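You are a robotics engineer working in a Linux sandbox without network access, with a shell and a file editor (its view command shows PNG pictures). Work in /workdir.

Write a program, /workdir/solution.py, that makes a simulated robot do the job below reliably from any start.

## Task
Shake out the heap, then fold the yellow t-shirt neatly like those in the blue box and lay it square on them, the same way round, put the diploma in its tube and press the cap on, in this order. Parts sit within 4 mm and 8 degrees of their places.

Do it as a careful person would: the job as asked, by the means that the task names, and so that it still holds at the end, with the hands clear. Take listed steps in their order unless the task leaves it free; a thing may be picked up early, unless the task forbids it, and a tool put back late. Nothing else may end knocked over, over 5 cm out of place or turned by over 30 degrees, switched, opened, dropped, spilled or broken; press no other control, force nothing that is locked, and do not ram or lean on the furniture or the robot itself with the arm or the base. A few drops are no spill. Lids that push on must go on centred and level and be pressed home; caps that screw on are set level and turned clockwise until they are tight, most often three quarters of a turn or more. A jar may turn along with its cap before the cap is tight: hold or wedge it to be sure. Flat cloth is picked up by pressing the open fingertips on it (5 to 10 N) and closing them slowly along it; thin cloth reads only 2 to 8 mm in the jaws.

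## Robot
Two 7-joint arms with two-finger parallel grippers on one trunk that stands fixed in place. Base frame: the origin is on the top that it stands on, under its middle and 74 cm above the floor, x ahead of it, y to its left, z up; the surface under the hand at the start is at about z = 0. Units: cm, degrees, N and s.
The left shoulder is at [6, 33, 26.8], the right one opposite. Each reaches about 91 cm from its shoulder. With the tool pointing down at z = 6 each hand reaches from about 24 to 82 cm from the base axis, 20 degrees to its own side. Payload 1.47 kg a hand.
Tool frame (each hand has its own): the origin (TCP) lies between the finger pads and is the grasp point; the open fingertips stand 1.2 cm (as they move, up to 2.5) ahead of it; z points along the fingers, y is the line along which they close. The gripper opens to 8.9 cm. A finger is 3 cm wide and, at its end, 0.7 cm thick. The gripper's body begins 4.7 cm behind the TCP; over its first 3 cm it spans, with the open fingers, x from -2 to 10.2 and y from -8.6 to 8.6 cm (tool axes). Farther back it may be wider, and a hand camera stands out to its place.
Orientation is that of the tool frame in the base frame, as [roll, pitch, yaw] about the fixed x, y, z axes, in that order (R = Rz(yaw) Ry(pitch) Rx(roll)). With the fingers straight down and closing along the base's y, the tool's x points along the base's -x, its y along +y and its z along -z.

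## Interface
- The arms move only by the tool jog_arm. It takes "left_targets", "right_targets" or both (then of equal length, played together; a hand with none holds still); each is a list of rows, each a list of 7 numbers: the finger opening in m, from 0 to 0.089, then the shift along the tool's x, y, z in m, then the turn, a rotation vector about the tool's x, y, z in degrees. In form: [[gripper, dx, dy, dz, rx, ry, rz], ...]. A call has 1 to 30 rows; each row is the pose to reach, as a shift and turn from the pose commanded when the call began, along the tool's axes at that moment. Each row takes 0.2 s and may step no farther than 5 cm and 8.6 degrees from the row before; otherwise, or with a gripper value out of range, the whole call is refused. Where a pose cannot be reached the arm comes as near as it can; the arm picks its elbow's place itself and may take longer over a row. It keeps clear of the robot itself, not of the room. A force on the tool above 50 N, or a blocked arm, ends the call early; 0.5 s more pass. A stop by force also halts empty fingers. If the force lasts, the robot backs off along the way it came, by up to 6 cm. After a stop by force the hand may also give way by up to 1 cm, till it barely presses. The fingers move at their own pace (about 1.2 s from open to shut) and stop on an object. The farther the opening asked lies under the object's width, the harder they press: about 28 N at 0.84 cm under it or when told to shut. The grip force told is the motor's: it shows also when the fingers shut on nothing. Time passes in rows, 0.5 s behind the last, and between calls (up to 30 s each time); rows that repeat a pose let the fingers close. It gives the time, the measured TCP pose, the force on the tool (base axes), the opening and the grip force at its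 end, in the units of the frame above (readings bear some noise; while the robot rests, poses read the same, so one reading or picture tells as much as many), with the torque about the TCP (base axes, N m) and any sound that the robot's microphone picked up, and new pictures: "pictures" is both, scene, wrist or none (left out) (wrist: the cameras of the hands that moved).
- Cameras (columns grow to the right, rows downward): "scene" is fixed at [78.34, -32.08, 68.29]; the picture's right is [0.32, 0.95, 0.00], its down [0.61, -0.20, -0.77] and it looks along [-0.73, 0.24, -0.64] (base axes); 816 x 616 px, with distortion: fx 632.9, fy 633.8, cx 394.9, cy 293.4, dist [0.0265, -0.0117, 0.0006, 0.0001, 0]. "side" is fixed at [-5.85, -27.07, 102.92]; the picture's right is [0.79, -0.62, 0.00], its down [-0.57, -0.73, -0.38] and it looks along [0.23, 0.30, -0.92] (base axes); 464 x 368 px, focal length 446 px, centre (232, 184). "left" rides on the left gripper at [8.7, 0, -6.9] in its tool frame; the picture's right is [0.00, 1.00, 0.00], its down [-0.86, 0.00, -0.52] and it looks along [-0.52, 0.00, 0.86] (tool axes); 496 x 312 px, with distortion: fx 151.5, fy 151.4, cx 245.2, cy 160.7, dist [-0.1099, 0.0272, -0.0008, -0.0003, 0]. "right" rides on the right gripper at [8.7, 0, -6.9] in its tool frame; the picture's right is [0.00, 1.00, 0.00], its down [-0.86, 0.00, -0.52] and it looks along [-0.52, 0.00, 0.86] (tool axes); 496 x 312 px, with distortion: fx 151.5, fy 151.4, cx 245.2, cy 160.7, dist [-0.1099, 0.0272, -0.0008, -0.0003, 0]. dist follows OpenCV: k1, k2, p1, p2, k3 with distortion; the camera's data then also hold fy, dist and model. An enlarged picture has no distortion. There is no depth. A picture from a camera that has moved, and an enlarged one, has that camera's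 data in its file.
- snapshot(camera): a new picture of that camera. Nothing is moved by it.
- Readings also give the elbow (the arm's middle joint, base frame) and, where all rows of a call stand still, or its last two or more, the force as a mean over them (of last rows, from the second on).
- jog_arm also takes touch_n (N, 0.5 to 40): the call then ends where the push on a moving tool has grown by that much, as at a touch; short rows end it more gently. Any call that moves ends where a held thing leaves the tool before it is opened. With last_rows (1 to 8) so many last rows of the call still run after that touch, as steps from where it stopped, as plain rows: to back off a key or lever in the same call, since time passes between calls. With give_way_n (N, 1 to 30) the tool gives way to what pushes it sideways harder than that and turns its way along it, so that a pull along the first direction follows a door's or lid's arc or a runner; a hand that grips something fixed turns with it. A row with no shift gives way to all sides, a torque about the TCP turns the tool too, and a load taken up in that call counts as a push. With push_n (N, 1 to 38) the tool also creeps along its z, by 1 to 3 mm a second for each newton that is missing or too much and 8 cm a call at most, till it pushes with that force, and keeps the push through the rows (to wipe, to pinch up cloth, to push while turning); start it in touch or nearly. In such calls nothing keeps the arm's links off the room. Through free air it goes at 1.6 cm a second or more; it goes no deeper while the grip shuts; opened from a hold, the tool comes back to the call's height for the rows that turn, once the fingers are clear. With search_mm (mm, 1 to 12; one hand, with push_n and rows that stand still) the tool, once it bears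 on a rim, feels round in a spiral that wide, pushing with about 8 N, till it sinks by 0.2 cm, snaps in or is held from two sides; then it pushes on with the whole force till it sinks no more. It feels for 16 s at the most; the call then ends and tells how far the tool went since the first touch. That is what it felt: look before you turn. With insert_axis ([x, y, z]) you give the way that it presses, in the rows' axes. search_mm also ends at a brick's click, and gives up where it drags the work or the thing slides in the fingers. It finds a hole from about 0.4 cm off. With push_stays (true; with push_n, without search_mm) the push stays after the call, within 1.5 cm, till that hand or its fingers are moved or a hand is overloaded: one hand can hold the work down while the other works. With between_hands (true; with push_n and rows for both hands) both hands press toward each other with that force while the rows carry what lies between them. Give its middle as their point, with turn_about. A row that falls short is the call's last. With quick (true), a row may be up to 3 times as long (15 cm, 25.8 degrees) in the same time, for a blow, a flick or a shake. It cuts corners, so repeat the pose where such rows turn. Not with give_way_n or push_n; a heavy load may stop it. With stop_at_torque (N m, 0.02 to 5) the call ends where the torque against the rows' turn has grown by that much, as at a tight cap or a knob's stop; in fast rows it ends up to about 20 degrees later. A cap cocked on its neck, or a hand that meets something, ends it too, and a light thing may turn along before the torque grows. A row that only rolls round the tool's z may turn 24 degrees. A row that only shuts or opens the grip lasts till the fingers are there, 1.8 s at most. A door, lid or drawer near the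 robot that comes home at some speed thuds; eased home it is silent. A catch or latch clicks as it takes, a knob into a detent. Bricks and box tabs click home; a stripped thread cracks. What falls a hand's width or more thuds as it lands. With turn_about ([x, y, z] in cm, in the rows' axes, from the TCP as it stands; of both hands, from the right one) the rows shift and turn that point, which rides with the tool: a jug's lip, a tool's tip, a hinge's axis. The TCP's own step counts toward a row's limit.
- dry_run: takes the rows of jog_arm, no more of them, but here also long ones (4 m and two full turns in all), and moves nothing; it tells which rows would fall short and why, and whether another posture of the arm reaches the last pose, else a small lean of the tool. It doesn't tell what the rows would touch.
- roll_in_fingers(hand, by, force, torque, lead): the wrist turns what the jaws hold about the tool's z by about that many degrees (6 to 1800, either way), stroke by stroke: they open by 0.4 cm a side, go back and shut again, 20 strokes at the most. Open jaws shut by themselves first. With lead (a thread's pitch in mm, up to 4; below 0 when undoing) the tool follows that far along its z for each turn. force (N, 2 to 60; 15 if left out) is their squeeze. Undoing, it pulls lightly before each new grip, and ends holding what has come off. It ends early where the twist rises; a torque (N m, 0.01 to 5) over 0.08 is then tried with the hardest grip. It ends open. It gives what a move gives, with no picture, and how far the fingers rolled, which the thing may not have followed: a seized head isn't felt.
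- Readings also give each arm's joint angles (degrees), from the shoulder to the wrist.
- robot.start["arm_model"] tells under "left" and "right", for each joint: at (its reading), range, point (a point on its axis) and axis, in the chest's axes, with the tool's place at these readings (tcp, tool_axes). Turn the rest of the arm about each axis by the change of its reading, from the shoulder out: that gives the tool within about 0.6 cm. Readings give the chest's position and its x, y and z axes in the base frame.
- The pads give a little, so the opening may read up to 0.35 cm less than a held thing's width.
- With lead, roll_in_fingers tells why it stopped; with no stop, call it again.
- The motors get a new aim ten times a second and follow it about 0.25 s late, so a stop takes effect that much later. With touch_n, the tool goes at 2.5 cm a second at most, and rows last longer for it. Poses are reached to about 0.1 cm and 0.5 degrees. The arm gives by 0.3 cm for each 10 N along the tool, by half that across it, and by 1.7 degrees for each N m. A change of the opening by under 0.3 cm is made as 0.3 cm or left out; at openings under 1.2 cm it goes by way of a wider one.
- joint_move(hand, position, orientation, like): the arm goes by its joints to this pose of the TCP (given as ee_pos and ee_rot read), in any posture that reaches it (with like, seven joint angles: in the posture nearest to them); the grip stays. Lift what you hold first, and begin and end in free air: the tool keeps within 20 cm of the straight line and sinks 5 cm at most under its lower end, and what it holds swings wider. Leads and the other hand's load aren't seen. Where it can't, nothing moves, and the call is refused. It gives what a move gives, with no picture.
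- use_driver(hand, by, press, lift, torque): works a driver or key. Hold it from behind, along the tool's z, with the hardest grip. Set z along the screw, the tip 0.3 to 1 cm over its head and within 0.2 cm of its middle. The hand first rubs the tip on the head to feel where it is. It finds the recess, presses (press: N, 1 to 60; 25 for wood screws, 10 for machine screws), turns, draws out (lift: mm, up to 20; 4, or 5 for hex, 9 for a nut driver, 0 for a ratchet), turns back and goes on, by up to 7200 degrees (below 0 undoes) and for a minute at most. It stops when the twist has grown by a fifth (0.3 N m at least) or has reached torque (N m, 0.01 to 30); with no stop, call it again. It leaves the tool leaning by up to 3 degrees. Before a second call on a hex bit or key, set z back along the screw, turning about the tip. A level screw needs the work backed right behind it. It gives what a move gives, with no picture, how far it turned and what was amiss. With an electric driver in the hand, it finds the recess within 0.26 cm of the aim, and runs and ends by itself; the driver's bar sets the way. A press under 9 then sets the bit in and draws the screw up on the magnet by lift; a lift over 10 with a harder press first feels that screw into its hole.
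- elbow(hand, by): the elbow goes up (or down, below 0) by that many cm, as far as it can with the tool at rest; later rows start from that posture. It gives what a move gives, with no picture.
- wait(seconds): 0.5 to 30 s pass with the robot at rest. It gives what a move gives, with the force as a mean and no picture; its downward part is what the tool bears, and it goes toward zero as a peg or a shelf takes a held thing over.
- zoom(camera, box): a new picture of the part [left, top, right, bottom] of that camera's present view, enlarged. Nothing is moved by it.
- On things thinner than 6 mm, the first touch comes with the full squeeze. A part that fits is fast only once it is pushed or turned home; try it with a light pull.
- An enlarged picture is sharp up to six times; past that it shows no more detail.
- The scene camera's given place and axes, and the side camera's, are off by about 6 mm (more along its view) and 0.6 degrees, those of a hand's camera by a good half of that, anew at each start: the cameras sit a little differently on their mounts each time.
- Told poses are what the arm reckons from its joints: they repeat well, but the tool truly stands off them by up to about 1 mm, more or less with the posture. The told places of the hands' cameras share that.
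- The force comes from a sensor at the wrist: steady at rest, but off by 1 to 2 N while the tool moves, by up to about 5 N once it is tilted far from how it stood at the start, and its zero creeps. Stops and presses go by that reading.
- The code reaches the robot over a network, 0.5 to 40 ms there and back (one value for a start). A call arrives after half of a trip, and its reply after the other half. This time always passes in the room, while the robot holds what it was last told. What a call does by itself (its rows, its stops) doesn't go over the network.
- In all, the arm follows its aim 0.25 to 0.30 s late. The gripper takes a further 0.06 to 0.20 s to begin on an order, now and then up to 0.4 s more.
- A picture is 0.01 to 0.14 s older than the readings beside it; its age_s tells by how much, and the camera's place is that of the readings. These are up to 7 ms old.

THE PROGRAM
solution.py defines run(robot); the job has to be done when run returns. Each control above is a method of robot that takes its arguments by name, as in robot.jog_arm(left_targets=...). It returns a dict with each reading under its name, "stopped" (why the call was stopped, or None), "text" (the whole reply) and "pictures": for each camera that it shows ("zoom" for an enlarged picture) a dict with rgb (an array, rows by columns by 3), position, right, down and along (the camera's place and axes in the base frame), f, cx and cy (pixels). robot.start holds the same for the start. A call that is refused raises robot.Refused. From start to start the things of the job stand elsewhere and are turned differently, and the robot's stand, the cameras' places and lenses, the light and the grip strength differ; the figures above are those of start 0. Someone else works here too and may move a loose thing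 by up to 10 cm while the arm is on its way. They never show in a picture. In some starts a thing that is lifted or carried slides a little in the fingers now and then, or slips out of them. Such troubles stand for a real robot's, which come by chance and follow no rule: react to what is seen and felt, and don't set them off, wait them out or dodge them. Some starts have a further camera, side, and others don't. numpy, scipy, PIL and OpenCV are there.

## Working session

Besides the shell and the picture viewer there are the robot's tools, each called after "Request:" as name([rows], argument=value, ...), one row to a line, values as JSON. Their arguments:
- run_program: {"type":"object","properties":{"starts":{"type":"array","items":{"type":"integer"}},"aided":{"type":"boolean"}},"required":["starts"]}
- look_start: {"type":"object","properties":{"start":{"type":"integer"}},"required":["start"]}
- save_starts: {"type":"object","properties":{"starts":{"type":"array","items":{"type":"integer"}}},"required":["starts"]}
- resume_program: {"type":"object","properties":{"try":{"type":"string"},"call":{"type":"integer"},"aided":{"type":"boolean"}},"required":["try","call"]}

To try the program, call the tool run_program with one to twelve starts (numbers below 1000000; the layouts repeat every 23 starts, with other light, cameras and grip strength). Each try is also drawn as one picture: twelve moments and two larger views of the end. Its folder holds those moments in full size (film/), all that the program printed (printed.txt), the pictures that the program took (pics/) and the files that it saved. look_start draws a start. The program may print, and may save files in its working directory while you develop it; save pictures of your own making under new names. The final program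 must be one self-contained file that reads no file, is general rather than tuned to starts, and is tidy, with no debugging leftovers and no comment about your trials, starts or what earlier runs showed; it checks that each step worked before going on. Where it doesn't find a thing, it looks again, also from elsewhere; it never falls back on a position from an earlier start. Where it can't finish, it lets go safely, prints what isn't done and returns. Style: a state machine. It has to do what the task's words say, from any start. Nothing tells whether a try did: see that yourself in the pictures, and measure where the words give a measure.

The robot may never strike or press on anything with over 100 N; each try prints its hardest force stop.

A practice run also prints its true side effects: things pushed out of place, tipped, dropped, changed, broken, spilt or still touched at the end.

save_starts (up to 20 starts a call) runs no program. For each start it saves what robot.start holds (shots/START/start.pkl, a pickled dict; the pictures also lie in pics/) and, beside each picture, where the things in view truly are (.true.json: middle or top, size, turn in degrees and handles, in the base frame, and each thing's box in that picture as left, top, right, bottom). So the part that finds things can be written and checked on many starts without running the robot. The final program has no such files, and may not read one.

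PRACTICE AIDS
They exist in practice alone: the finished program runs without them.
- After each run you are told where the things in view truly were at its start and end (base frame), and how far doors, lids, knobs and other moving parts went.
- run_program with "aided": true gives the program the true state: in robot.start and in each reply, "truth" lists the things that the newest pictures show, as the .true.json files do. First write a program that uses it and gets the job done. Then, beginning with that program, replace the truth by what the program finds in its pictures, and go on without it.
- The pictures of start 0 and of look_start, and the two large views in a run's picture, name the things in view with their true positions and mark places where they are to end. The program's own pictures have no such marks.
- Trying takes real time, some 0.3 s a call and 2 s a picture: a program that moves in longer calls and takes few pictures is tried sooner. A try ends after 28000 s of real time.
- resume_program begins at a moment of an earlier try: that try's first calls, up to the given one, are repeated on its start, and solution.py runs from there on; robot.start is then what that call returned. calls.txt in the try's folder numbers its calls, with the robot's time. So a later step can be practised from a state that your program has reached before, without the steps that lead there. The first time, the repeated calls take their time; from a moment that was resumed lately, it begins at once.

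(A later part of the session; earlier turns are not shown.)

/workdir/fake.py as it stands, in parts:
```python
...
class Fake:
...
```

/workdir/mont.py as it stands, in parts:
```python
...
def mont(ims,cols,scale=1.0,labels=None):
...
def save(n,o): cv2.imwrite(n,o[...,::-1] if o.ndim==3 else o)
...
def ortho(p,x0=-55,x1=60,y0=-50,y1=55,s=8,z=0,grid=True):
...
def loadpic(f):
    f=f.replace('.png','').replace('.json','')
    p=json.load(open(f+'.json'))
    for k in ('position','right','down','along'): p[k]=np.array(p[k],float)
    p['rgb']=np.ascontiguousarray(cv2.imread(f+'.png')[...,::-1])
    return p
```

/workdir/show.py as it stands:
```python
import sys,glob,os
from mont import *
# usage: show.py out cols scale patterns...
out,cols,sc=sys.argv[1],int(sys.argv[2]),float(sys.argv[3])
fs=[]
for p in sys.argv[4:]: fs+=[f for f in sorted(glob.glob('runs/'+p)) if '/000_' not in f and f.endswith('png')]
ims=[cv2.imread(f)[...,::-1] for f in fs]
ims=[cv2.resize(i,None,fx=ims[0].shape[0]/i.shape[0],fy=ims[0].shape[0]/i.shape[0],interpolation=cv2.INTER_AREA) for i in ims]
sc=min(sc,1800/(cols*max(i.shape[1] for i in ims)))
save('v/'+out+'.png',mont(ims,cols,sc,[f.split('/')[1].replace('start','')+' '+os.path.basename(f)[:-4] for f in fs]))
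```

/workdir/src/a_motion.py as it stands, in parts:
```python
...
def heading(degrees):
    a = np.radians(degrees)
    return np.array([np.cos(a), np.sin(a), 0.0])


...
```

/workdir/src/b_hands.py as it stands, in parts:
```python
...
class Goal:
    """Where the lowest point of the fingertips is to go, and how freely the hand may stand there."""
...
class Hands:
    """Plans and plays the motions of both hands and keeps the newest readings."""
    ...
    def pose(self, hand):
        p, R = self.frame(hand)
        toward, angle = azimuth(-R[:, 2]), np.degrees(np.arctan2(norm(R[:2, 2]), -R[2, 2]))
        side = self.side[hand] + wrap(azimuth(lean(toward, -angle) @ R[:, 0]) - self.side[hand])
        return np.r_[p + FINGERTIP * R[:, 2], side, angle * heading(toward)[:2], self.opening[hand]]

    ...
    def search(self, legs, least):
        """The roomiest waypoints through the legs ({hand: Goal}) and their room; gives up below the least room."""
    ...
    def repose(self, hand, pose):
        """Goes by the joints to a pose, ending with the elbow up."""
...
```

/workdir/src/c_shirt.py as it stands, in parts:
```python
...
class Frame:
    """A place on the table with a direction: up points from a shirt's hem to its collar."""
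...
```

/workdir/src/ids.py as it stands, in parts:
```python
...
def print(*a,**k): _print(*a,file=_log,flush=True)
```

```bash
cd /workdir && python show.py a 7 1 '012_start5/dbg*' '012_start6/dbg*' '012_start12/dbg*' '012_start13/dbg*' '012_start16/dbg*'; ls runs/012_start12/pics | tr '\n' ' '
```

```text
000_left.json 000_left.png 000_right.json 000_right.png 000_scene.json 000_scene.png 000_side.json 000_side.png 005_right.json 005_right.png 006_zoom.json 006_zoom.png 009_right.json 009_right.png 010_zoom.json 010_zoom.png 013_right.json 013_right.png 014_zoom.json 014_zoom.png 018_right.json 018_right.png 019_zoom.json 019_zoom.png 035_right.json 035_right.png 036_zoom.json 036_zoom.png 048_right.json 048_right.png 049_zoom.json 049_zoom.png 058_scene.json 058_scene.png 059_right.json 059_right.png 071_right.json 071_right.png 072_zoom.json 072_zoom.png 077_scene.json 077_scene.png 078_right.json 078_right.png 083_right.json 083_right.png 084_zoom.json 084_zoom.png 091_scene.json 091_scene.png 092_right.json 092_right.png 096_right.json 096_right.png 097_zoom.json 097_zoom.png 102_scene.json 102_scene.png 103_right.json 103_right.png 107_right.json 107_right.png 108_zoom.json 108_zoom.png 112_scene.json 112_scene.png 113_right.json 113_right.png 115_scene.json 115_scene.png 116_right.json 116_right.png 120_scene.json 120_scene.png 121_right.json 121_right.png 123_scene.json 123_scene.png 124_right.json 124_right.png 128_right.json 128_right.png 129_zoom.json 129_zoom.png 130_scene.json 130_scene.png 131_right.json 131_right.png 
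```

View /workdir/v/a.png

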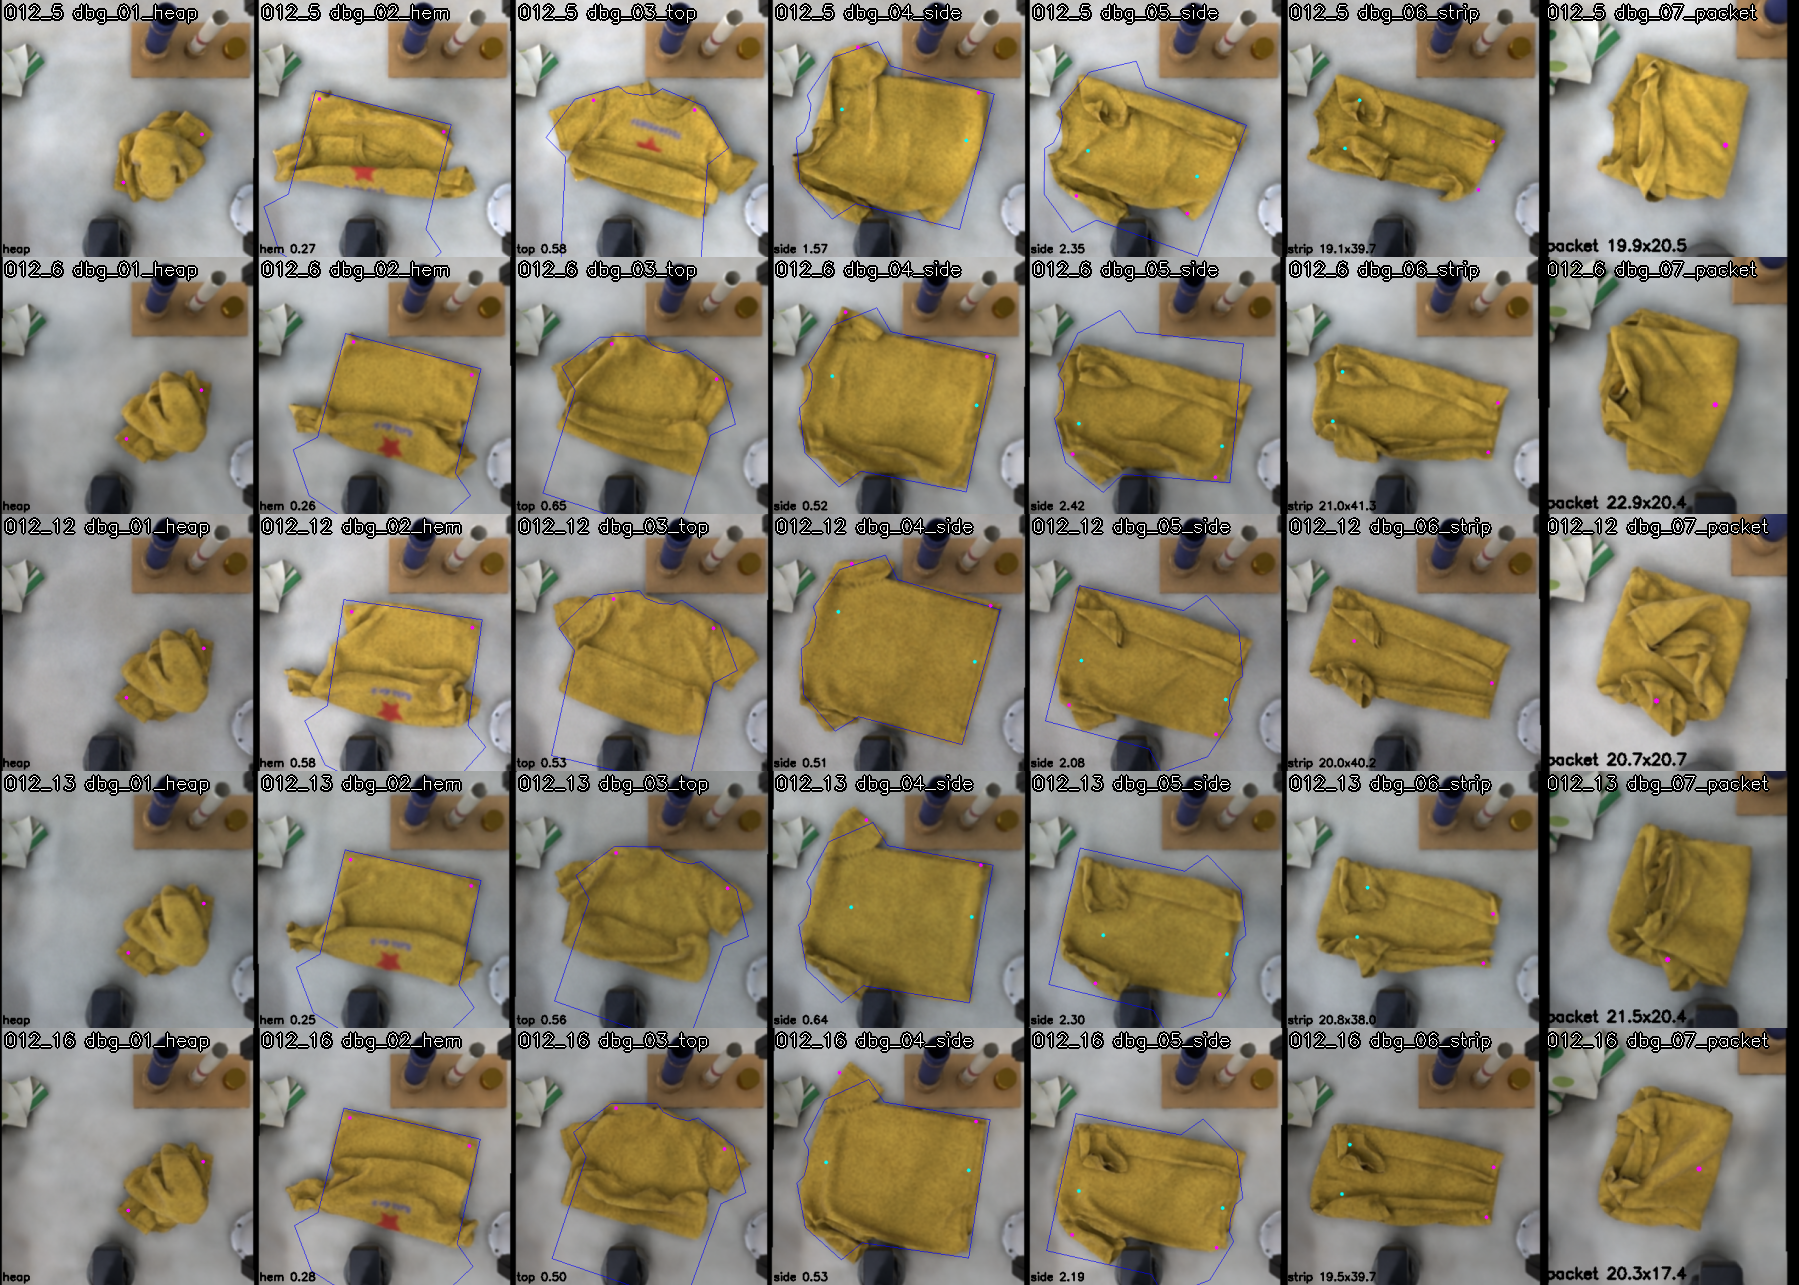

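```bash
cd /workdir && cat > last.py <<'E'
# last.py out run cols 'kind:indices' starts...   e.g. scene:-4,-3 zoom:-1
import sys,glob,os
from mont import *
out,run,cols=sys.argv[1],sys.argv[2],int(sys.argv[3]);spec=[a for a in sys.argv[4:] if ':' in a];ks=[a for a in sys.argv[4:] if ':' not in a]
fs=[]
for k in ks:
    for sp in spec:
        kind,idx=sp.split(':');L=sorted(glob.glob(f'runs/{run}_start{k}/pics/*_{kind}.png'))
        fs+=[L[int(i)] for i in idx.split(',')]
ims=[cv2.imread(f)[...,::-1] for f in fs]
W=1800//cols;ims=[cv2.resize(i,(W,int(W*i.shape[0]/i.shape[1])),interpolation=cv2.INTER_AREA) for i in ims]
save('v/'+out+'.png',mont(ims,cols,1,[f.split('/')[1].split('start')[1]+' '+os.path.basename(f)[:-4] for f in fs]))
E
python last.py a 012 5 scene:-4,-3,-2 right:-3 zoom:-1 5 6 12 13 16
```

```text
(no output)
```

View /workdir/v/a.png

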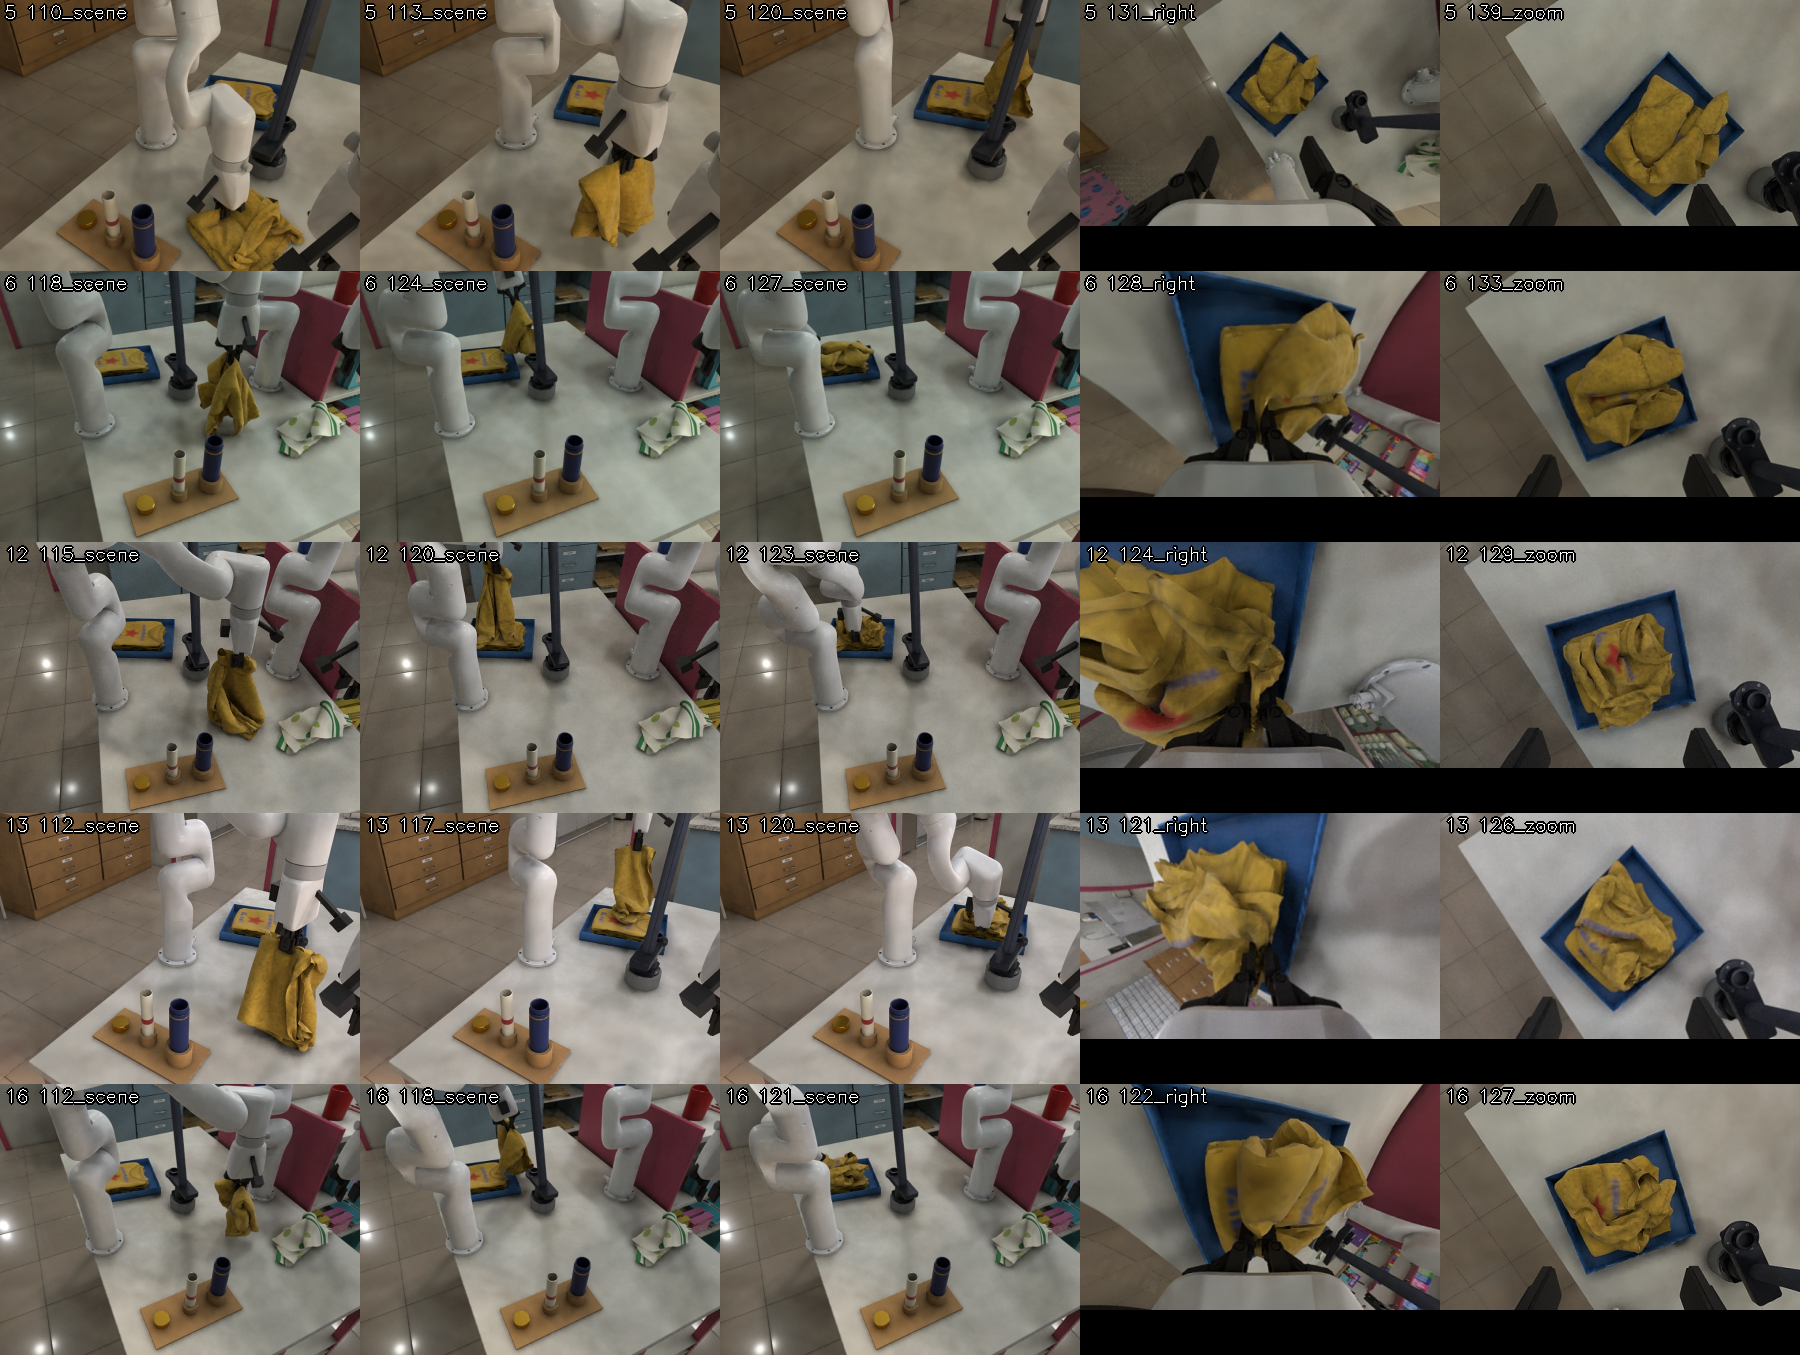

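```bash
cd /workdir && cat o.py; python o.py a 4 9 -2 46 -28 22 0.6 '012_start12/pics/0[789]*zoom*' '012_start12/pics/108*zoom*' '012_start16/pics/0[6789]*zoom*' '012_start16/pics/10*zoom*' '012_start9/pics/0[6789]*zoom*' '012_start2/pics/06*zoom*'; grep -A22 'SHOW side' runs/012_start12/log.txt | sed 's/\.0,/,/g; s/\.0\]/]/g' | cut -c1-200 | head -48
```

```text
import sys,glob,os
from mont import *
# o.py out cols s x0 x1 y0 y1 z globs
out,cols,s=sys.argv[1],int(sys.argv[2]),float(sys.argv[3]);x0,x1,y0,y1,z=map(float,sys.argv[4:9])
fs=[]
for p in sys.argv[9:]: fs+=[f for f in sorted(glob.glob('runs/'+p)) if '/000_' not in f and f.endswith('png')]
save('v/'+out+'.png',mont([ortho(loadpic(f),x0,x1,y0,y1,s,z) for f in fs],cols,1,[f.split('/')[1].replace('start','')+' '+os.path.basename(f)[:-4] for f in fs]))
   SHOW side 0.51 1286 down
[130.8|797] pinch l:[41.4,6.3,0.5] [-106,0,0] F[0,-0.3,-0.1] w3.47 r:[31.9,-24,0.4] [74,0,0] F[-0.4,-0.2,0.1] w3.47 <0 2.6>  
[133.6|830] pinch l:[41.5,6.3,0.3] [-106,0,0] F[-1.5,-0.1,6.2] w0.40 r:[32,-23.9,0.3] [74,0,0] F[-1.5,0.3,6.1] w0.29   
[136.6|865] fold_over l:[30.8,9.5,1.1] [-106,-34,10] F[0.2,-0.8,0] w0.40 r:[19.7,-20.5,1.4] [74,-12,22] F[-0.1,-0.1,0.6] w0.29   
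   truth 0.65 4.4 [[18.9,-21.9,2.9],[3.9,-19,0.5],[7.2,11,1.2],[31.2,6.1,2.1]] [25.1,13.6,0.2] [[24.4,-24.7,1.3],[36.4,12.1,1.7],[11.9,16.1,2.4],[3.9,-19,1.5]]
[138.1|883] fold_over r:[19.7,-20.5,1.4] [74,-12,22] F[-0.1,-0.3,0.3] w2.48 l:[30.8,9.5,1.1] [-106,-34,10] F[0.5,-0.8,1.7] w2.53   
[139.5|893] fold_over l:[29.3,9.8,5.2] [-106,-24,6] F[-0.3,-0.7,-0.2] w2.53 r:[18.3,-20.1,5.2] [74,-2,19] F[-0.2,-0.3,-0.1] w2.48   
[143.9|900] look l:[44.2,22,27.9] [-90,0,0] F[0,-0.3,-0.1] w2.53 r:[23.9,-10.1,40.2] [90,0,-15] F[-0.2,-0.1,-0.1] w8.88 <1 2.6>  
   truth 0.66 3.7 [[17.1,-21.2,0.7],[3.9,-19,0.5],[7.2,11,1.2],[30.1,5.7,2.3]] [24.8,13.8,0.2] [[24.9,-24.9,1],[36.1,12.3,1],[11.8,16.1,2.4],[3.9,-19,1.5]]
   SHOW side 2.08 983 down
[147.5|907] pinch l:[10.4,15.1,14.6] [-106,17,-31] F[0,-0.3,0.3] w3.52 r:[4,-17,13.3] [74,4,15] F[-0.1,-0.1,0.2] w3.47 <0 2.2>  
[149.3|909] pinch r:[4,-17,13.4] [74,4,15] F[-0.2,-0.2,0.2] w3.47   
[150.9|913] pinch l:[10.3,15.2,1.2] [-98,10,-13] F[-0.3,0.4,1.5] w3.52 r:[3.9,-17.1,0.8] [67,7,15] F[-0.1,-0.1,0.1] w3.47   
[153.5|933] pinch l:[10.3,15.2,0.7] [-98,10,-13] F[1,0.2,5.7] w0.19 r:[3.9,-17,0.7] [67,6,15] F[1.2,-0.6,6.3] w0.24   
[156.3|959] fold_over l:[20.1,12.4,1] [-106,34,-10] F[0,0.1,0.3] w0.19 r:[11.5,-19.4,1.1] [74,34,-10] F[-0.2,0,0.3] w0.24   
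   truth 0.53 5.0 [[16.3,-21,0.6],[10.9,-20.7,0.8],[17.2,7.8,2.8],[30,5.7,2.3]] [24.7,13.8,0.2] [[23.7,-25,0.9],[36.1,12.2,1.1],[16.3,16.8,1],[8.3,-20.6,0.3]]
[157.8|976] fold_over r:[11.5,-19.3,1.2] [74,34,-10] F[-0.3,0.2,2.1] w2.53 l:[20.1,12.4,1.1] [-106,34,-10] F[-0.8,0.1,2] w2.53   
[159.2|986] fold_over l:[21.5,12,5.3] [-106,24,-7] F[-0.3,-0.1,0] w2.48 r:[13.1,-19.5,5.5] [74,35,-10] F[-0.2,-0.1,0.1] w2.53   
[162.1|993] look l:[44.1,22,28] [-90,0,0] F[0.2,0,0] w2.48 r:[24.1,-9.9,40.1] [90,0,-15] F[-0.3,-0.3,-0.2] w8.88 <0 3.3>  
   truth 0.53 4.6 [[16.3,-21,0.6],[11.2,-20.7,1.2],[16.6,7.6,2.8],[30,5.7,2.3]] [24.9,13.9,0.2] [[23.7,-25,0.9],[36.1,12.2,1],[17.1,17.2,1.7],[8,-20.4,1.2]]
   SHOW strip 20.0x40.2 795 down
[166.8|1001] pinch r:[15.2,-21,1.7] [171,36,-6] F[-0.2,-0.3,0.1] w4.99 <0 2.7>  
[169.4|1019] pinch r:[14.7,-20.8,1.1] [170,36,-6] F[0.2,0.6,7.9] w0.35 MISS0.9   
[175.0|1060] fold_over r:[24.1,8.9,2.7] [163,10,34] F[0.1,-0.4,0.2] w0.35   
   truth 0.3 6.6 [[25,9.7,4.1],[24.1,-0.3,5.2],[16,6.1,2.8],[29.7,4.3,1.8]] [24.7,12.9,0.2] [[30.5,-7.3,1.9],[35.8,10.6,1.4],[15.9,15.5,0.8],[12.1,-1.4,1.5]]
[176.2|1072] fold_over r:[24.1,8.8,2.7] [163,10,34] F[-0.2,-0.5,0] w2.43   
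[177.6|1081] fold_over r:[24.7,10.5,6.8] [163,7,24] F[-0.3,-0.4,0] w2.43   
[181.2|1090] look r:[23.9,-0.9,31.1] [90,0,-15] F[-0.3,-0.1,-0.2] w8.83 <0 3.3>  
   truth 0.3 5.6 [[27.3,11.7,1.7],[23.8,-0.5,4.9],[16,6.1,2.8],[29.8,4.3,1.6]] [24.7,12.9,0.2] [[30.4,-7.4,1.8],[35.8,10.6,1.4],[15.9,15.5,0.9],[12.1,-1.4,1.5]]
   SHOW packet 20.7x20.7 416 down
[184.7|1101] pinch r:[14.8,7.4,0.5] [72,0,0] F[-0.5,-0.2,1] w5.95 <0 2.5>  
[187.7|1131] pinch r:[14.9,7.6,0.7] [72,0,0] F[-0.2,-0.4,7.9] w0.80   
```

View /workdir/v/a.png

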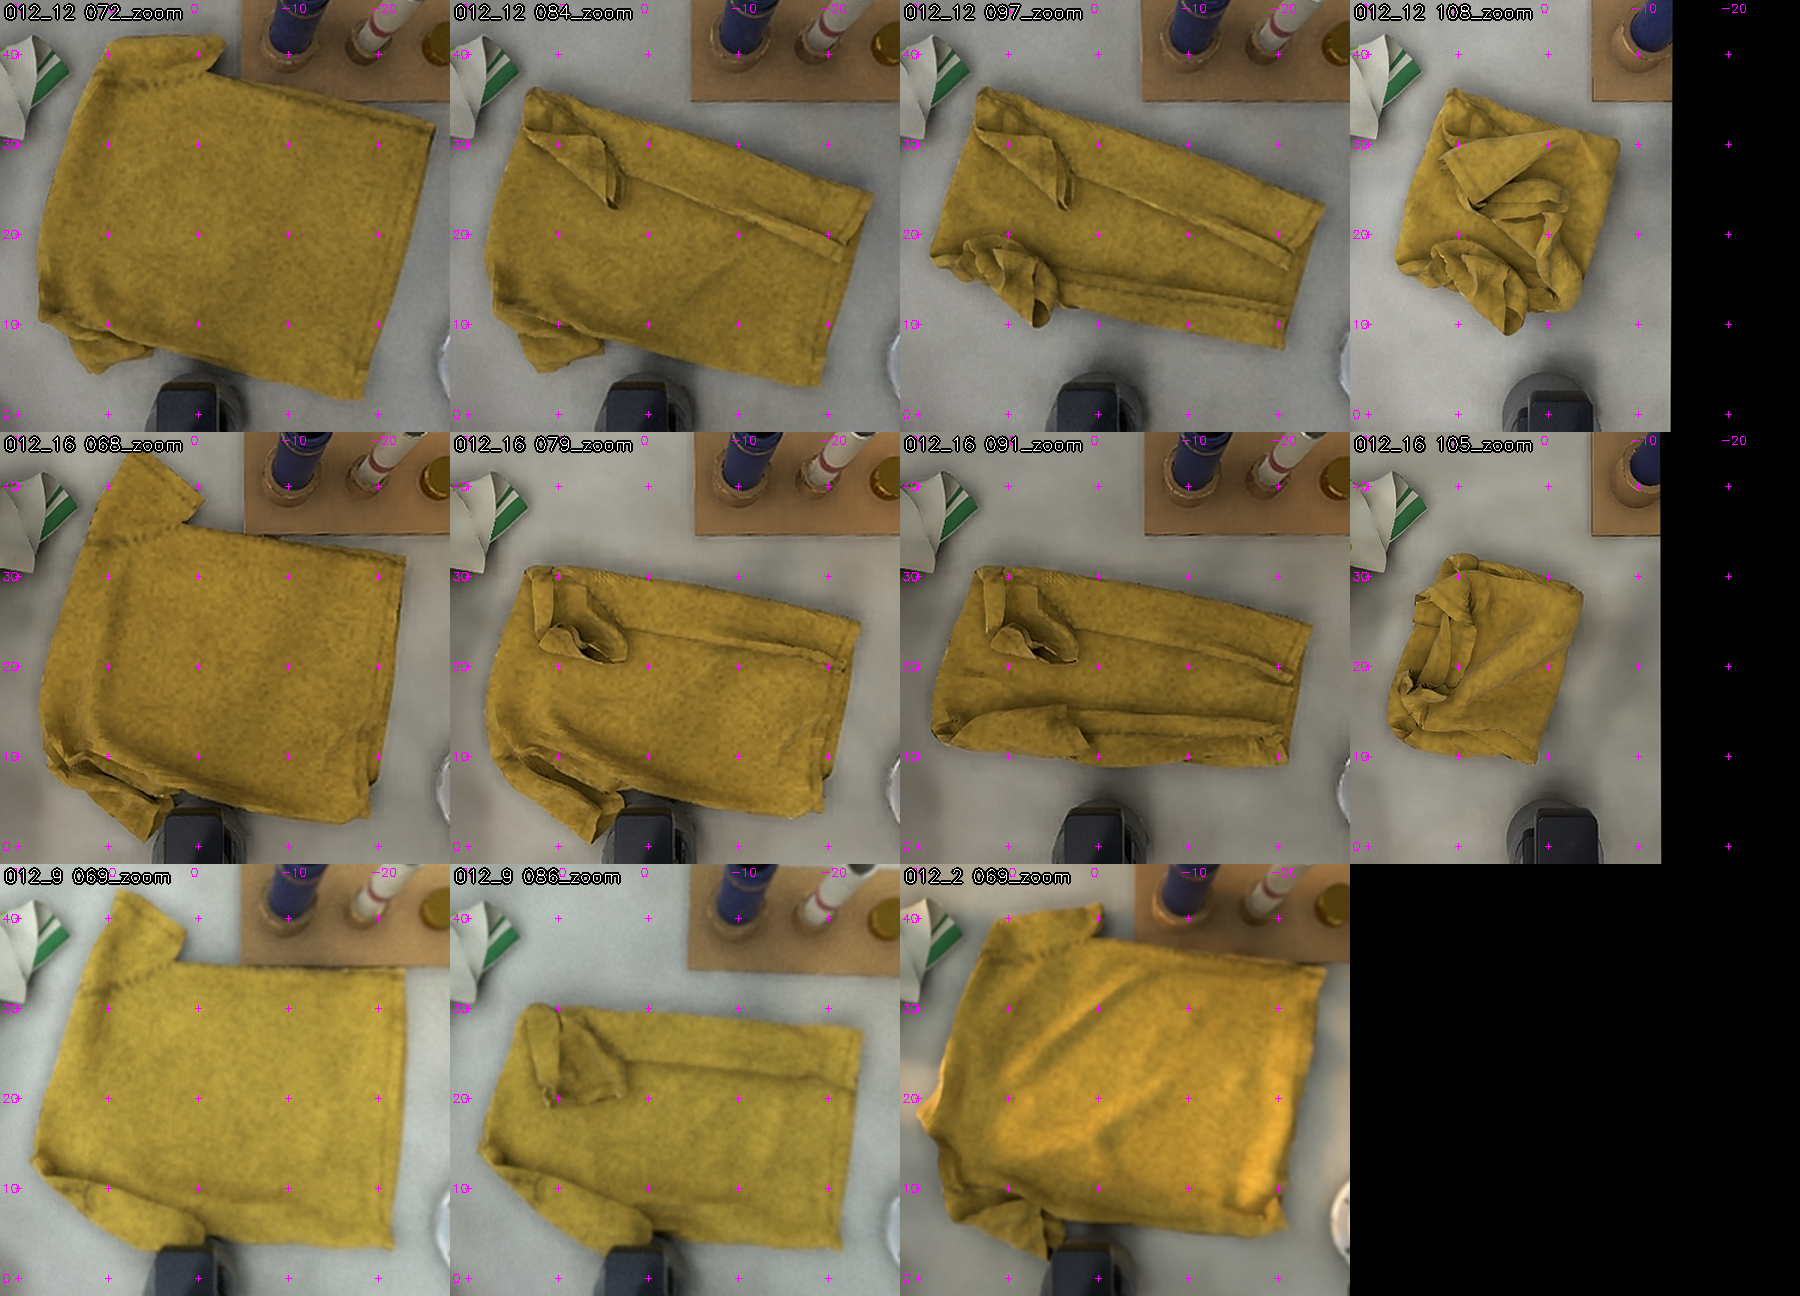

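```bash
cd /workdir && python - <<'E'
from mont import *
R='runs/012_start13/pics/'
def crop(f,b): 
    i=cv2.imread(f)[...,::-1][b[1]:b[3],b[0]:b[2]];return cv2.resize(i,(450,int(450*i.shape[0]/i.shape[1])),interpolation=cv2.INTER_CUBIC)
ims=[crop(R+'112_scene.png',(480,300,780,600)),crop(R+'117_scene.png',(500,30,760,290)),crop(R+'120_scene.png',(490,130,710,350)),crop(R+'113_right.png',(100,0,412,312)),crop(R+'118_right.png',(100,0,412,312)),crop(R+'110_right.png',(100,0,412,312))]
z=cv2.imread(R+'014_zoom.png');print(z.shape)
import glob
ims+=[ortho(loadpic(R+'014_zoom.png'),-41,-11,-30,0,15,4.6),ortho(loadpic(R+'126_zoom.png'),-41,-11,-30,0,15,6.6)]
save('v/a.png',mont(ims,4,1,list('abcdefgh')))
E
for k in 5 6 13 16; do grep -A3 'SHOW packet' runs/012_start$k/log.txt | cut -c1-130; done; tail -22 runs/012_start13/log.txt | cut -c1-190
```

```text
(312, 496, 3)
   SHOW packet 19.9x20.5 384 down
[187.5|1113] pinch r:[21.1,-2.4,0.4] [-16,0,0] F[0.6,-0.2,0.5] w6.01 <0 3.0>  
[193.7|1164] pinch r:[21.3,-2.1,0.5] [-16,0,-1] F[1.5,0.8,6.3] w0.77   
   truth 0.25 4.8 [[28.9,9.7,1.3],[12.5,6.7,3.4],[19.4,0.8,0.8],[26.9,5.4,0.8]] [21.2,13.6,0.2] [[28.2,-8.0,2.1],[34.8,9.5,1.5],[1
   SHOW packet 22.9x20.4 429 down
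[201.8|1107] pinch r:[18.3,-1.4,0.4] [-13,0,0] F[0.4,0.3,0.6] w6.00 <0 2.2>  
[205.0|1135] pinch r:[18.4,-1.2,0.4] [-13,0,-1] F[-0.2,-0.7,7.3] w0.61   
   truth 0.3 4.6 [[23.0,13.8,1.0],[19.8,13.8,3.1],[8.7,10.1,0.9],[26.0,8.2,0.5]] [24.2,15.4,0.2] [[28.0,-6.4,1.1],[33.4,9.5,1.1],[
   SHOW packet 21.5x20.4 422 down
[195.5|1272] pinch r:[11.8,6.4,0.9] [76,4,16] F[1.8,0.0,6.8] w6.08 <1 2.7>  
[198.9|1307] pinch r:[12.0,6.5,1.4] [76,4,16] F[1.5,-0.7,8.4] w1.00   
   truth 0.29 5.1 [[23.3,10.2,3.4],[17.2,10.7,0.6],[11.4,4.0,2.2],[20.6,9.7,1.0]] [18.5,13.2,0.2] [[28.1,-5.9,1.7],[31.5,10.5,2.5]
   SHOW packet 20.3x17.4 338 down
[201.4|1205] pinch r:[19.3,1.7,0.4] [-16,0,0] F[-0.2,-0.3,0.8] w8.05 <0 2.5>  
[204.7|1239] pinch r:[19.3,1.9,0.6] [-15,-1,0] F[0.3,0.1,8.6] w0.85   
   truth 0.23 6.1 [[24.6,12.8,1.6],[20.2,12.6,4.8],[13.7,4.5,1.8],[23.6,6.5,1.0]] [22.3,11.9,0.2] [[26.6,-4.3,2.0],[31.6,9.2,1.7],
[185.0|1243] fold_over r:[16.0,8.0,2.5] [168,-2,29] F[-0.1,0.0,1.0] w2.52 l:[26.5,6.1,3.0] [-2,19,34] F[-0.1,0.5,0.0] w2.48   
[186.3|1251] fold_over l:[26.9,7.6,7.2] [-12,14,31] F[0.0,0.5,-0.2] w2.48 r:[16.1,9.6,6.7] [168,-4,18] F[0.5,-0.2,0.6] w2.52   
[190.6|1260] look l:[44.0,21.9,28.1] [-30,0,0] F[0.4,-0.1,-0.1] w2.48 r:[21.3,-0.2,31.2] [90,0,-15] F[1.1,-0.2,0.1] w8.88 <0 3.0>  
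   truth 0.31 5.1 [[24.8,9.3,3.5],[19.0,10.0,0.6],[12.2,3.1,2.5],[22.1,8.9,1.0]] [20.2,12.7,0.2] [[29.4,-6.8,1.6],[33.0,9.4,2.4],[14.6,15.7,1.3],[7.4,-3.0,2.4]]
   SHOW packet 21.5x20.4 422 down
[195.5|1272] pinch r:[11.8,6.4,0.9] [76,4,16] F[1.8,0.0,6.8] w6.08 <1 2.7>  
[198.9|1307] pinch r:[12.0,6.5,1.4] [76,4,16] F[1.5,-0.7,8.4] w1.00   
   truth 0.29 5.1 [[23.3,10.2,3.4],[17.2,10.7,0.6],[11.4,4.0,2.2],[20.6,9.7,1.0]] [18.5,13.2,0.2] [[28.1,-5.9,1.7],[31.5,10.5,2.5],[12.7,15.9,1.5],[6.6,-1.5,2.2]]
[201.7|1335] stack r:[19.5,4.1,22.8] [75,0,0] F[0.9,-0.5,-0.5] w0.92   
   truth 0.13 24.9 [[23.5,13.7,5.1],[21.1,9.9,19.2],[18.9,1.4,22.6],[23.2,11.5,6.9]] [13.6,11.2,12.5] [[12.8,-2.1,21.7],[26.1,-2.7,4.1],[25.6,12.5,5.1],[13.0,11.7,16.4]]
[207.0|1386] stack r:[-25.3,-15.7,30.4] [105,9,-35] F[1.2,-0.1,-0.4] w0.88   
[208.9|1407] stack r:[-25.3,-15.7,30.4] [105,9,-35] F[1.1,0.0,-0.5] w0.88   
[210.8|1427] stack r:[-41.7,-19.9,25.7] [105,0,0] F[0.8,-0.3,-0.2] w0.88   
   truth 0.2 27.7 [[-40.9,-11.9,3.5],[-43.8,-14.5,22.2],[-40.9,-22.5,25.3],[-24.3,-12.8,5.3]] [-46.2,-16.7,12.9] [[-43.1,-28.8,24.1],[-22.6,-16.0,5.4],[-25.1,-11.8,5.1],[-49.0,-16.7,16.8]]
[216.3|1486] stack r:[-17.2,-13.5,6.1] [104,29,8] F[-2.2,-0.8,3.7] w0.88   
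   truth 0.22 11.5 [[-39.7,-9.1,5.2],[-21.7,-8.3,6.5],[-17.1,-16.2,5.8],[-24.1,-12.7,5.0]] [-30.7,-10.1,7.3] [[-32.3,-22.8,6.3],[-15.2,-20.3,7.9],[-17.2,-7.0,5.1],[-39.5,-8.6,4.3]]
[217.9|1504] stack r:[-17.2,-13.6,6.1] [104,29,8] F[0.2,0.2,-0.1] w3.96   
[219.6|1513] stack r:[-16.4,-13.2,12.2] [105,14,4] F[0.4,-0.2,0.0] w3.96   
[221.8|1514] look r:[-21.4,-18.0,30.6] [150,19,-11] F[0.4,-0.5,-0.1] w8.88 <0 3.3>  
   truth 0.23 11.6 [[-39.6,-9.1,5.0],[-21.7,-8.0,6.3],[-17.2,-16.4,6.3],[-24.1,-12.7,5.0]] [-30.8,-10.0,7.2] [[-32.4,-22.8,6.3],[-15.5,-20.6,7.9],[-17.3,-6.9,4.9],[-39.6,-8.6,4.1]]
   RESULT [ -0.4  -0.  -89.7  19.8  22.3]
   truth 0.23 11.6 [[-39.6,-9.1,5.0],[-21.7,-8.0,6.3],[-17.2,-16.4,6.3],[-24.1,-12.7,5.0]] [-30.8,-10.0,7.2] [[-32.4,-22.8,6.3],[-15.5,-20.6,7.9],[-17.3,-6.9,4.9],[-39.6,-8.6,4.1]]
```

View /workdir/v/a.png

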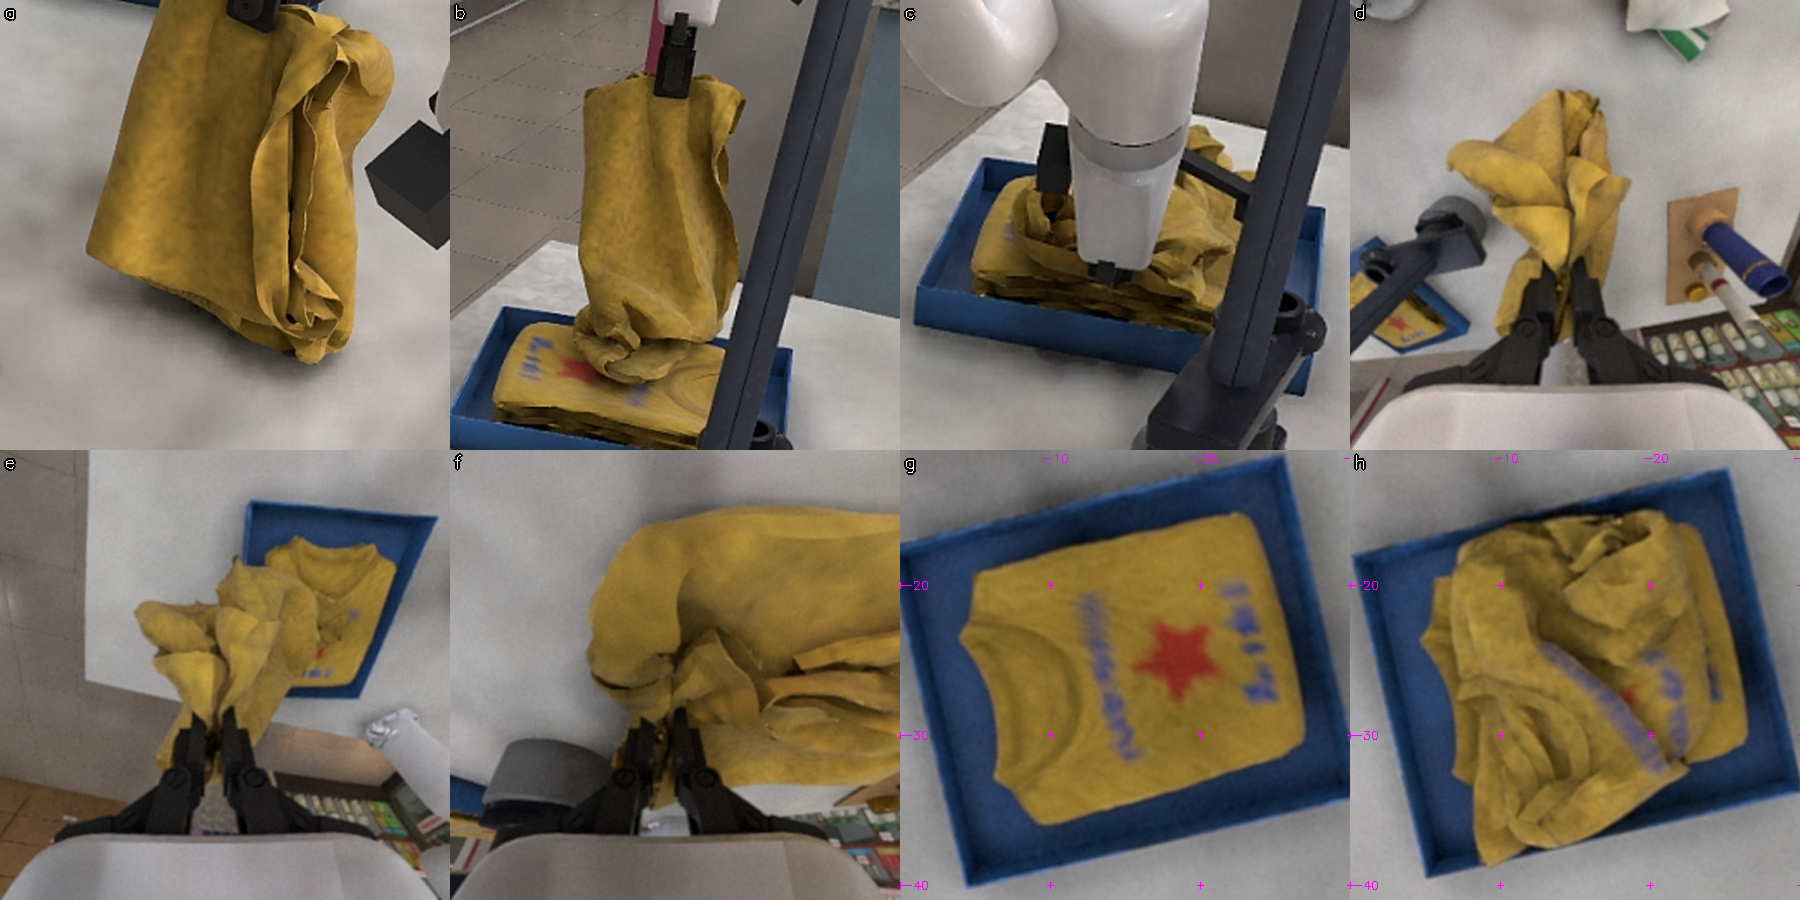

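```bash
cd /workdir && cat > t.py <<'E'
import sys,json,glob
sys.argv=sys.argv[:1]+sys.argv[1:]
A=sys.argv[1:];sys.argv=sys.argv[:1]
exec(open('fake.py').read());globals().update({k:v for k,v in G.items() if k not in('print',)})
G['THINGS']=np.zeros((0,4));G['Hands'].note=lambda *a:None
piles=[(-24,-12,116),(-23,-15,80),(-25.5,-18,75),(-28,-21,100),(-28,-12,110),(-22.4,-15,109)]
for px,py,pa in piles:
    r=Fake(0);g=Hands(r);P=Frame(np.array([px,py,0.]),pa)
    g.things=np.array([(*P(a,b)[:2],-1,4.0) for a in(-9,0,9) for b in(-11,-4,4,11)])
    ls,rs=eval(A[0])
    g.repose('left',np.array([33,-2,28,ls,25,0,0.]));g.repose('right',np.array([19,-2,28,rs,-15,0,0.]))
    def leg(c,ang,lt,la,rt,sp=0):
        return {'left':Goal(c+7*heading(ang),spin=sp,play=40,tilt=lt*heading(la),give=22),'right':Goal(c-7*heading(ang),spin=sp,play=30,tilt=-rt*heading(ang),give=25)}
    y=pa-90
    legs=[leg(np.array([14,-14,29.]),0,45,0,10),leg(np.array([-2,-15,29.]),0,60,0,10),leg(np.array([-14,-18,29.]),y/2,65,0,10,y/2),leg(P(0,-14,28),y,70,10,10,y/2),leg(P(0,-10,22),y,65,5,10),leg(P(0,0,14),y,65,-10,10),leg(P(0,8,7),y,62,-25,10)]
    way,room=g.search(legs,-9)
    print((px,py,pa),round(room,1),way and [np.round(w['left'].pose[3:6]).astype(int).tolist() for w in way[3:]],way and [np.round(w['right'].pose[3:6]).astype(int).tolist() for w in way[3:]])
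E
python t.py '(-180,0)'; python t.py '(-180,180)';python t.py '(-90,90)'
```

```text
(-24, -12, 116) 0.7 [[-154, 69, 12], [-154, 65, 6], [-154, 64, -11], [-154, 49, -47]] [[26, -9, -4], [26, -9, -4], [26, -9, -4], [26, -9, -4]]
(-23, -15, 80) 0.7 [[-190, 63, 20], [-190, 59, 14], [-190, 58, -3], [-170, 46, -28]] [[5, -10, 2], [5, -10, 2], [5, -10, 2], [5, -10, 2]]
(-25.5, -18, 75) 0.7 [[-195, 59, 15], [-195, 60, 14], [-195, 59, -3], [-175, 55, -16]] [[0, 2, 3], [0, 2, 3], [-15, 0, 8], [-15, 0, 8]]
(-28, -21, 100) 0.7 [[-170, 61, 18], [-170, 57, 11], [-150, 59, -3], [-170, 62, -18]] [[25, 1, -6], [10, 1, 0], [10, -3, 7], [10, -10, -2]]
(-28, -12, 110) 0.7 [[-160, 69, 12], [-160, 65, 6], [-160, 64, -11], [-180, 56, -36]] [[20, -9, -3], [20, -9, -3], [20, -9, -3], [20, -9, -3]]
(-22.4, -15, 109) 0.7 [[-181, 69, 12], [-161, 56, 10], [-161, 64, -11], [-161, 47, -29]] [[19, -9, -3], [19, -9, -3], [19, -9, -3], [19, -9, -3]]
(-24, -12, 116) 2.4 [[-154, 69, 12], [-154, 65, 6], [-154, 64, -11], [-154, 49, -47]] [[-154, -9, -4], [-154, -9, -4], [-154, -9, -4], [-154, -9, -4]]
(-23, -15, 80) 2.8 [[-190, 63, 20], [-190, 59, 14], [-190, 58, -3], [-170, 46, -28]] [[-190, -10, 2], [-190, -10, 2], [-190, -10, 2], [-190, -10, 2]]
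(-25.5, -18, 75) 2.7 [[-195, 59, 15], [-195, 60, 14], [-215, 62, -2], [-175, 55, -16]] [[-195, 1, 0], [-195, 1, 0], [-195, -10, 3], [-195, -10, 3]]
(-28, -21, 100) 2.4 [[-170, 61, 18], [-190, 59, 14], [-170, 62, -2], [-170, 62, -18]] [[-170, 1, 0], [-170, -10, -2], [-170, -10, -2], [-170, -10, -2]]
(-28, -12, 110) 1.7 [[-160, 69, 12], [-160, 65, 6], [-160, 64, -11], [-180, 56, -36]] [[-160, -9, -3], [-160, -9, -3], [-160, -9, -3], [-160, -9, -3]]
(-22.4, -15, 109) 2.4 [[-161, 60, 16], [-161, 65, 6], [-161, 64, -11], [-161, 47, -29]] [[-161, -9, -3], [-161, -9, -3], [-161, -9, -3], [-161, -9, -3]]
(-24, -12, 116) 1.2 [[-84, 69, 12], [-64, 65, 6], [-64, 64, -11], [-104, 37, -38]] [[116, -9, -4], [116, -9, -4], [116, -9, -4], [116, -9, -4]]
(-23, -15, 80) 2.5 [[-100, 63, 20], [-100, 59, 14], [-100, 64, -11], [-100, 56, -26]] [[80, -10, 2], [80, -10, 2], [80, -10, 2], [80, -10, 2]]
(-25.5, -18, 75) 2.5 [[-105, 64, 21], [-105, 60, 14], [-105, 59, -3], [-105, 59, -17]] [[75, 1, 0], [75, 1, 0], [75, -10, 3], [75, -10, 3]]
(-28, -21, 100) 2.5 [[-80, 61, 18], [-80, 57, 11], [-80, 56, -6], [-80, 54, -16]] [[100, 1, 0], [100, 1, 0], [100, -10, -2], [100, -10, -2]]
(-28, -12, 110) 1.8 [[-70, 69, 12], [-70, 65, 6], [-70, 64, -11], [-90, 56, -36]] [[110, -9, -3], [110, -9, -3], [110, -9, -3], [110, -9, -3]]
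(-22.4, -15, 109) 2.6 [[-91, 69, 12], [-91, 65, 6], [-71, 64, -11], [-111, 47, -30]] [[109, -9, -3], [109, -9, -3], [109, -9, -3], [109, -9, -3]]
```

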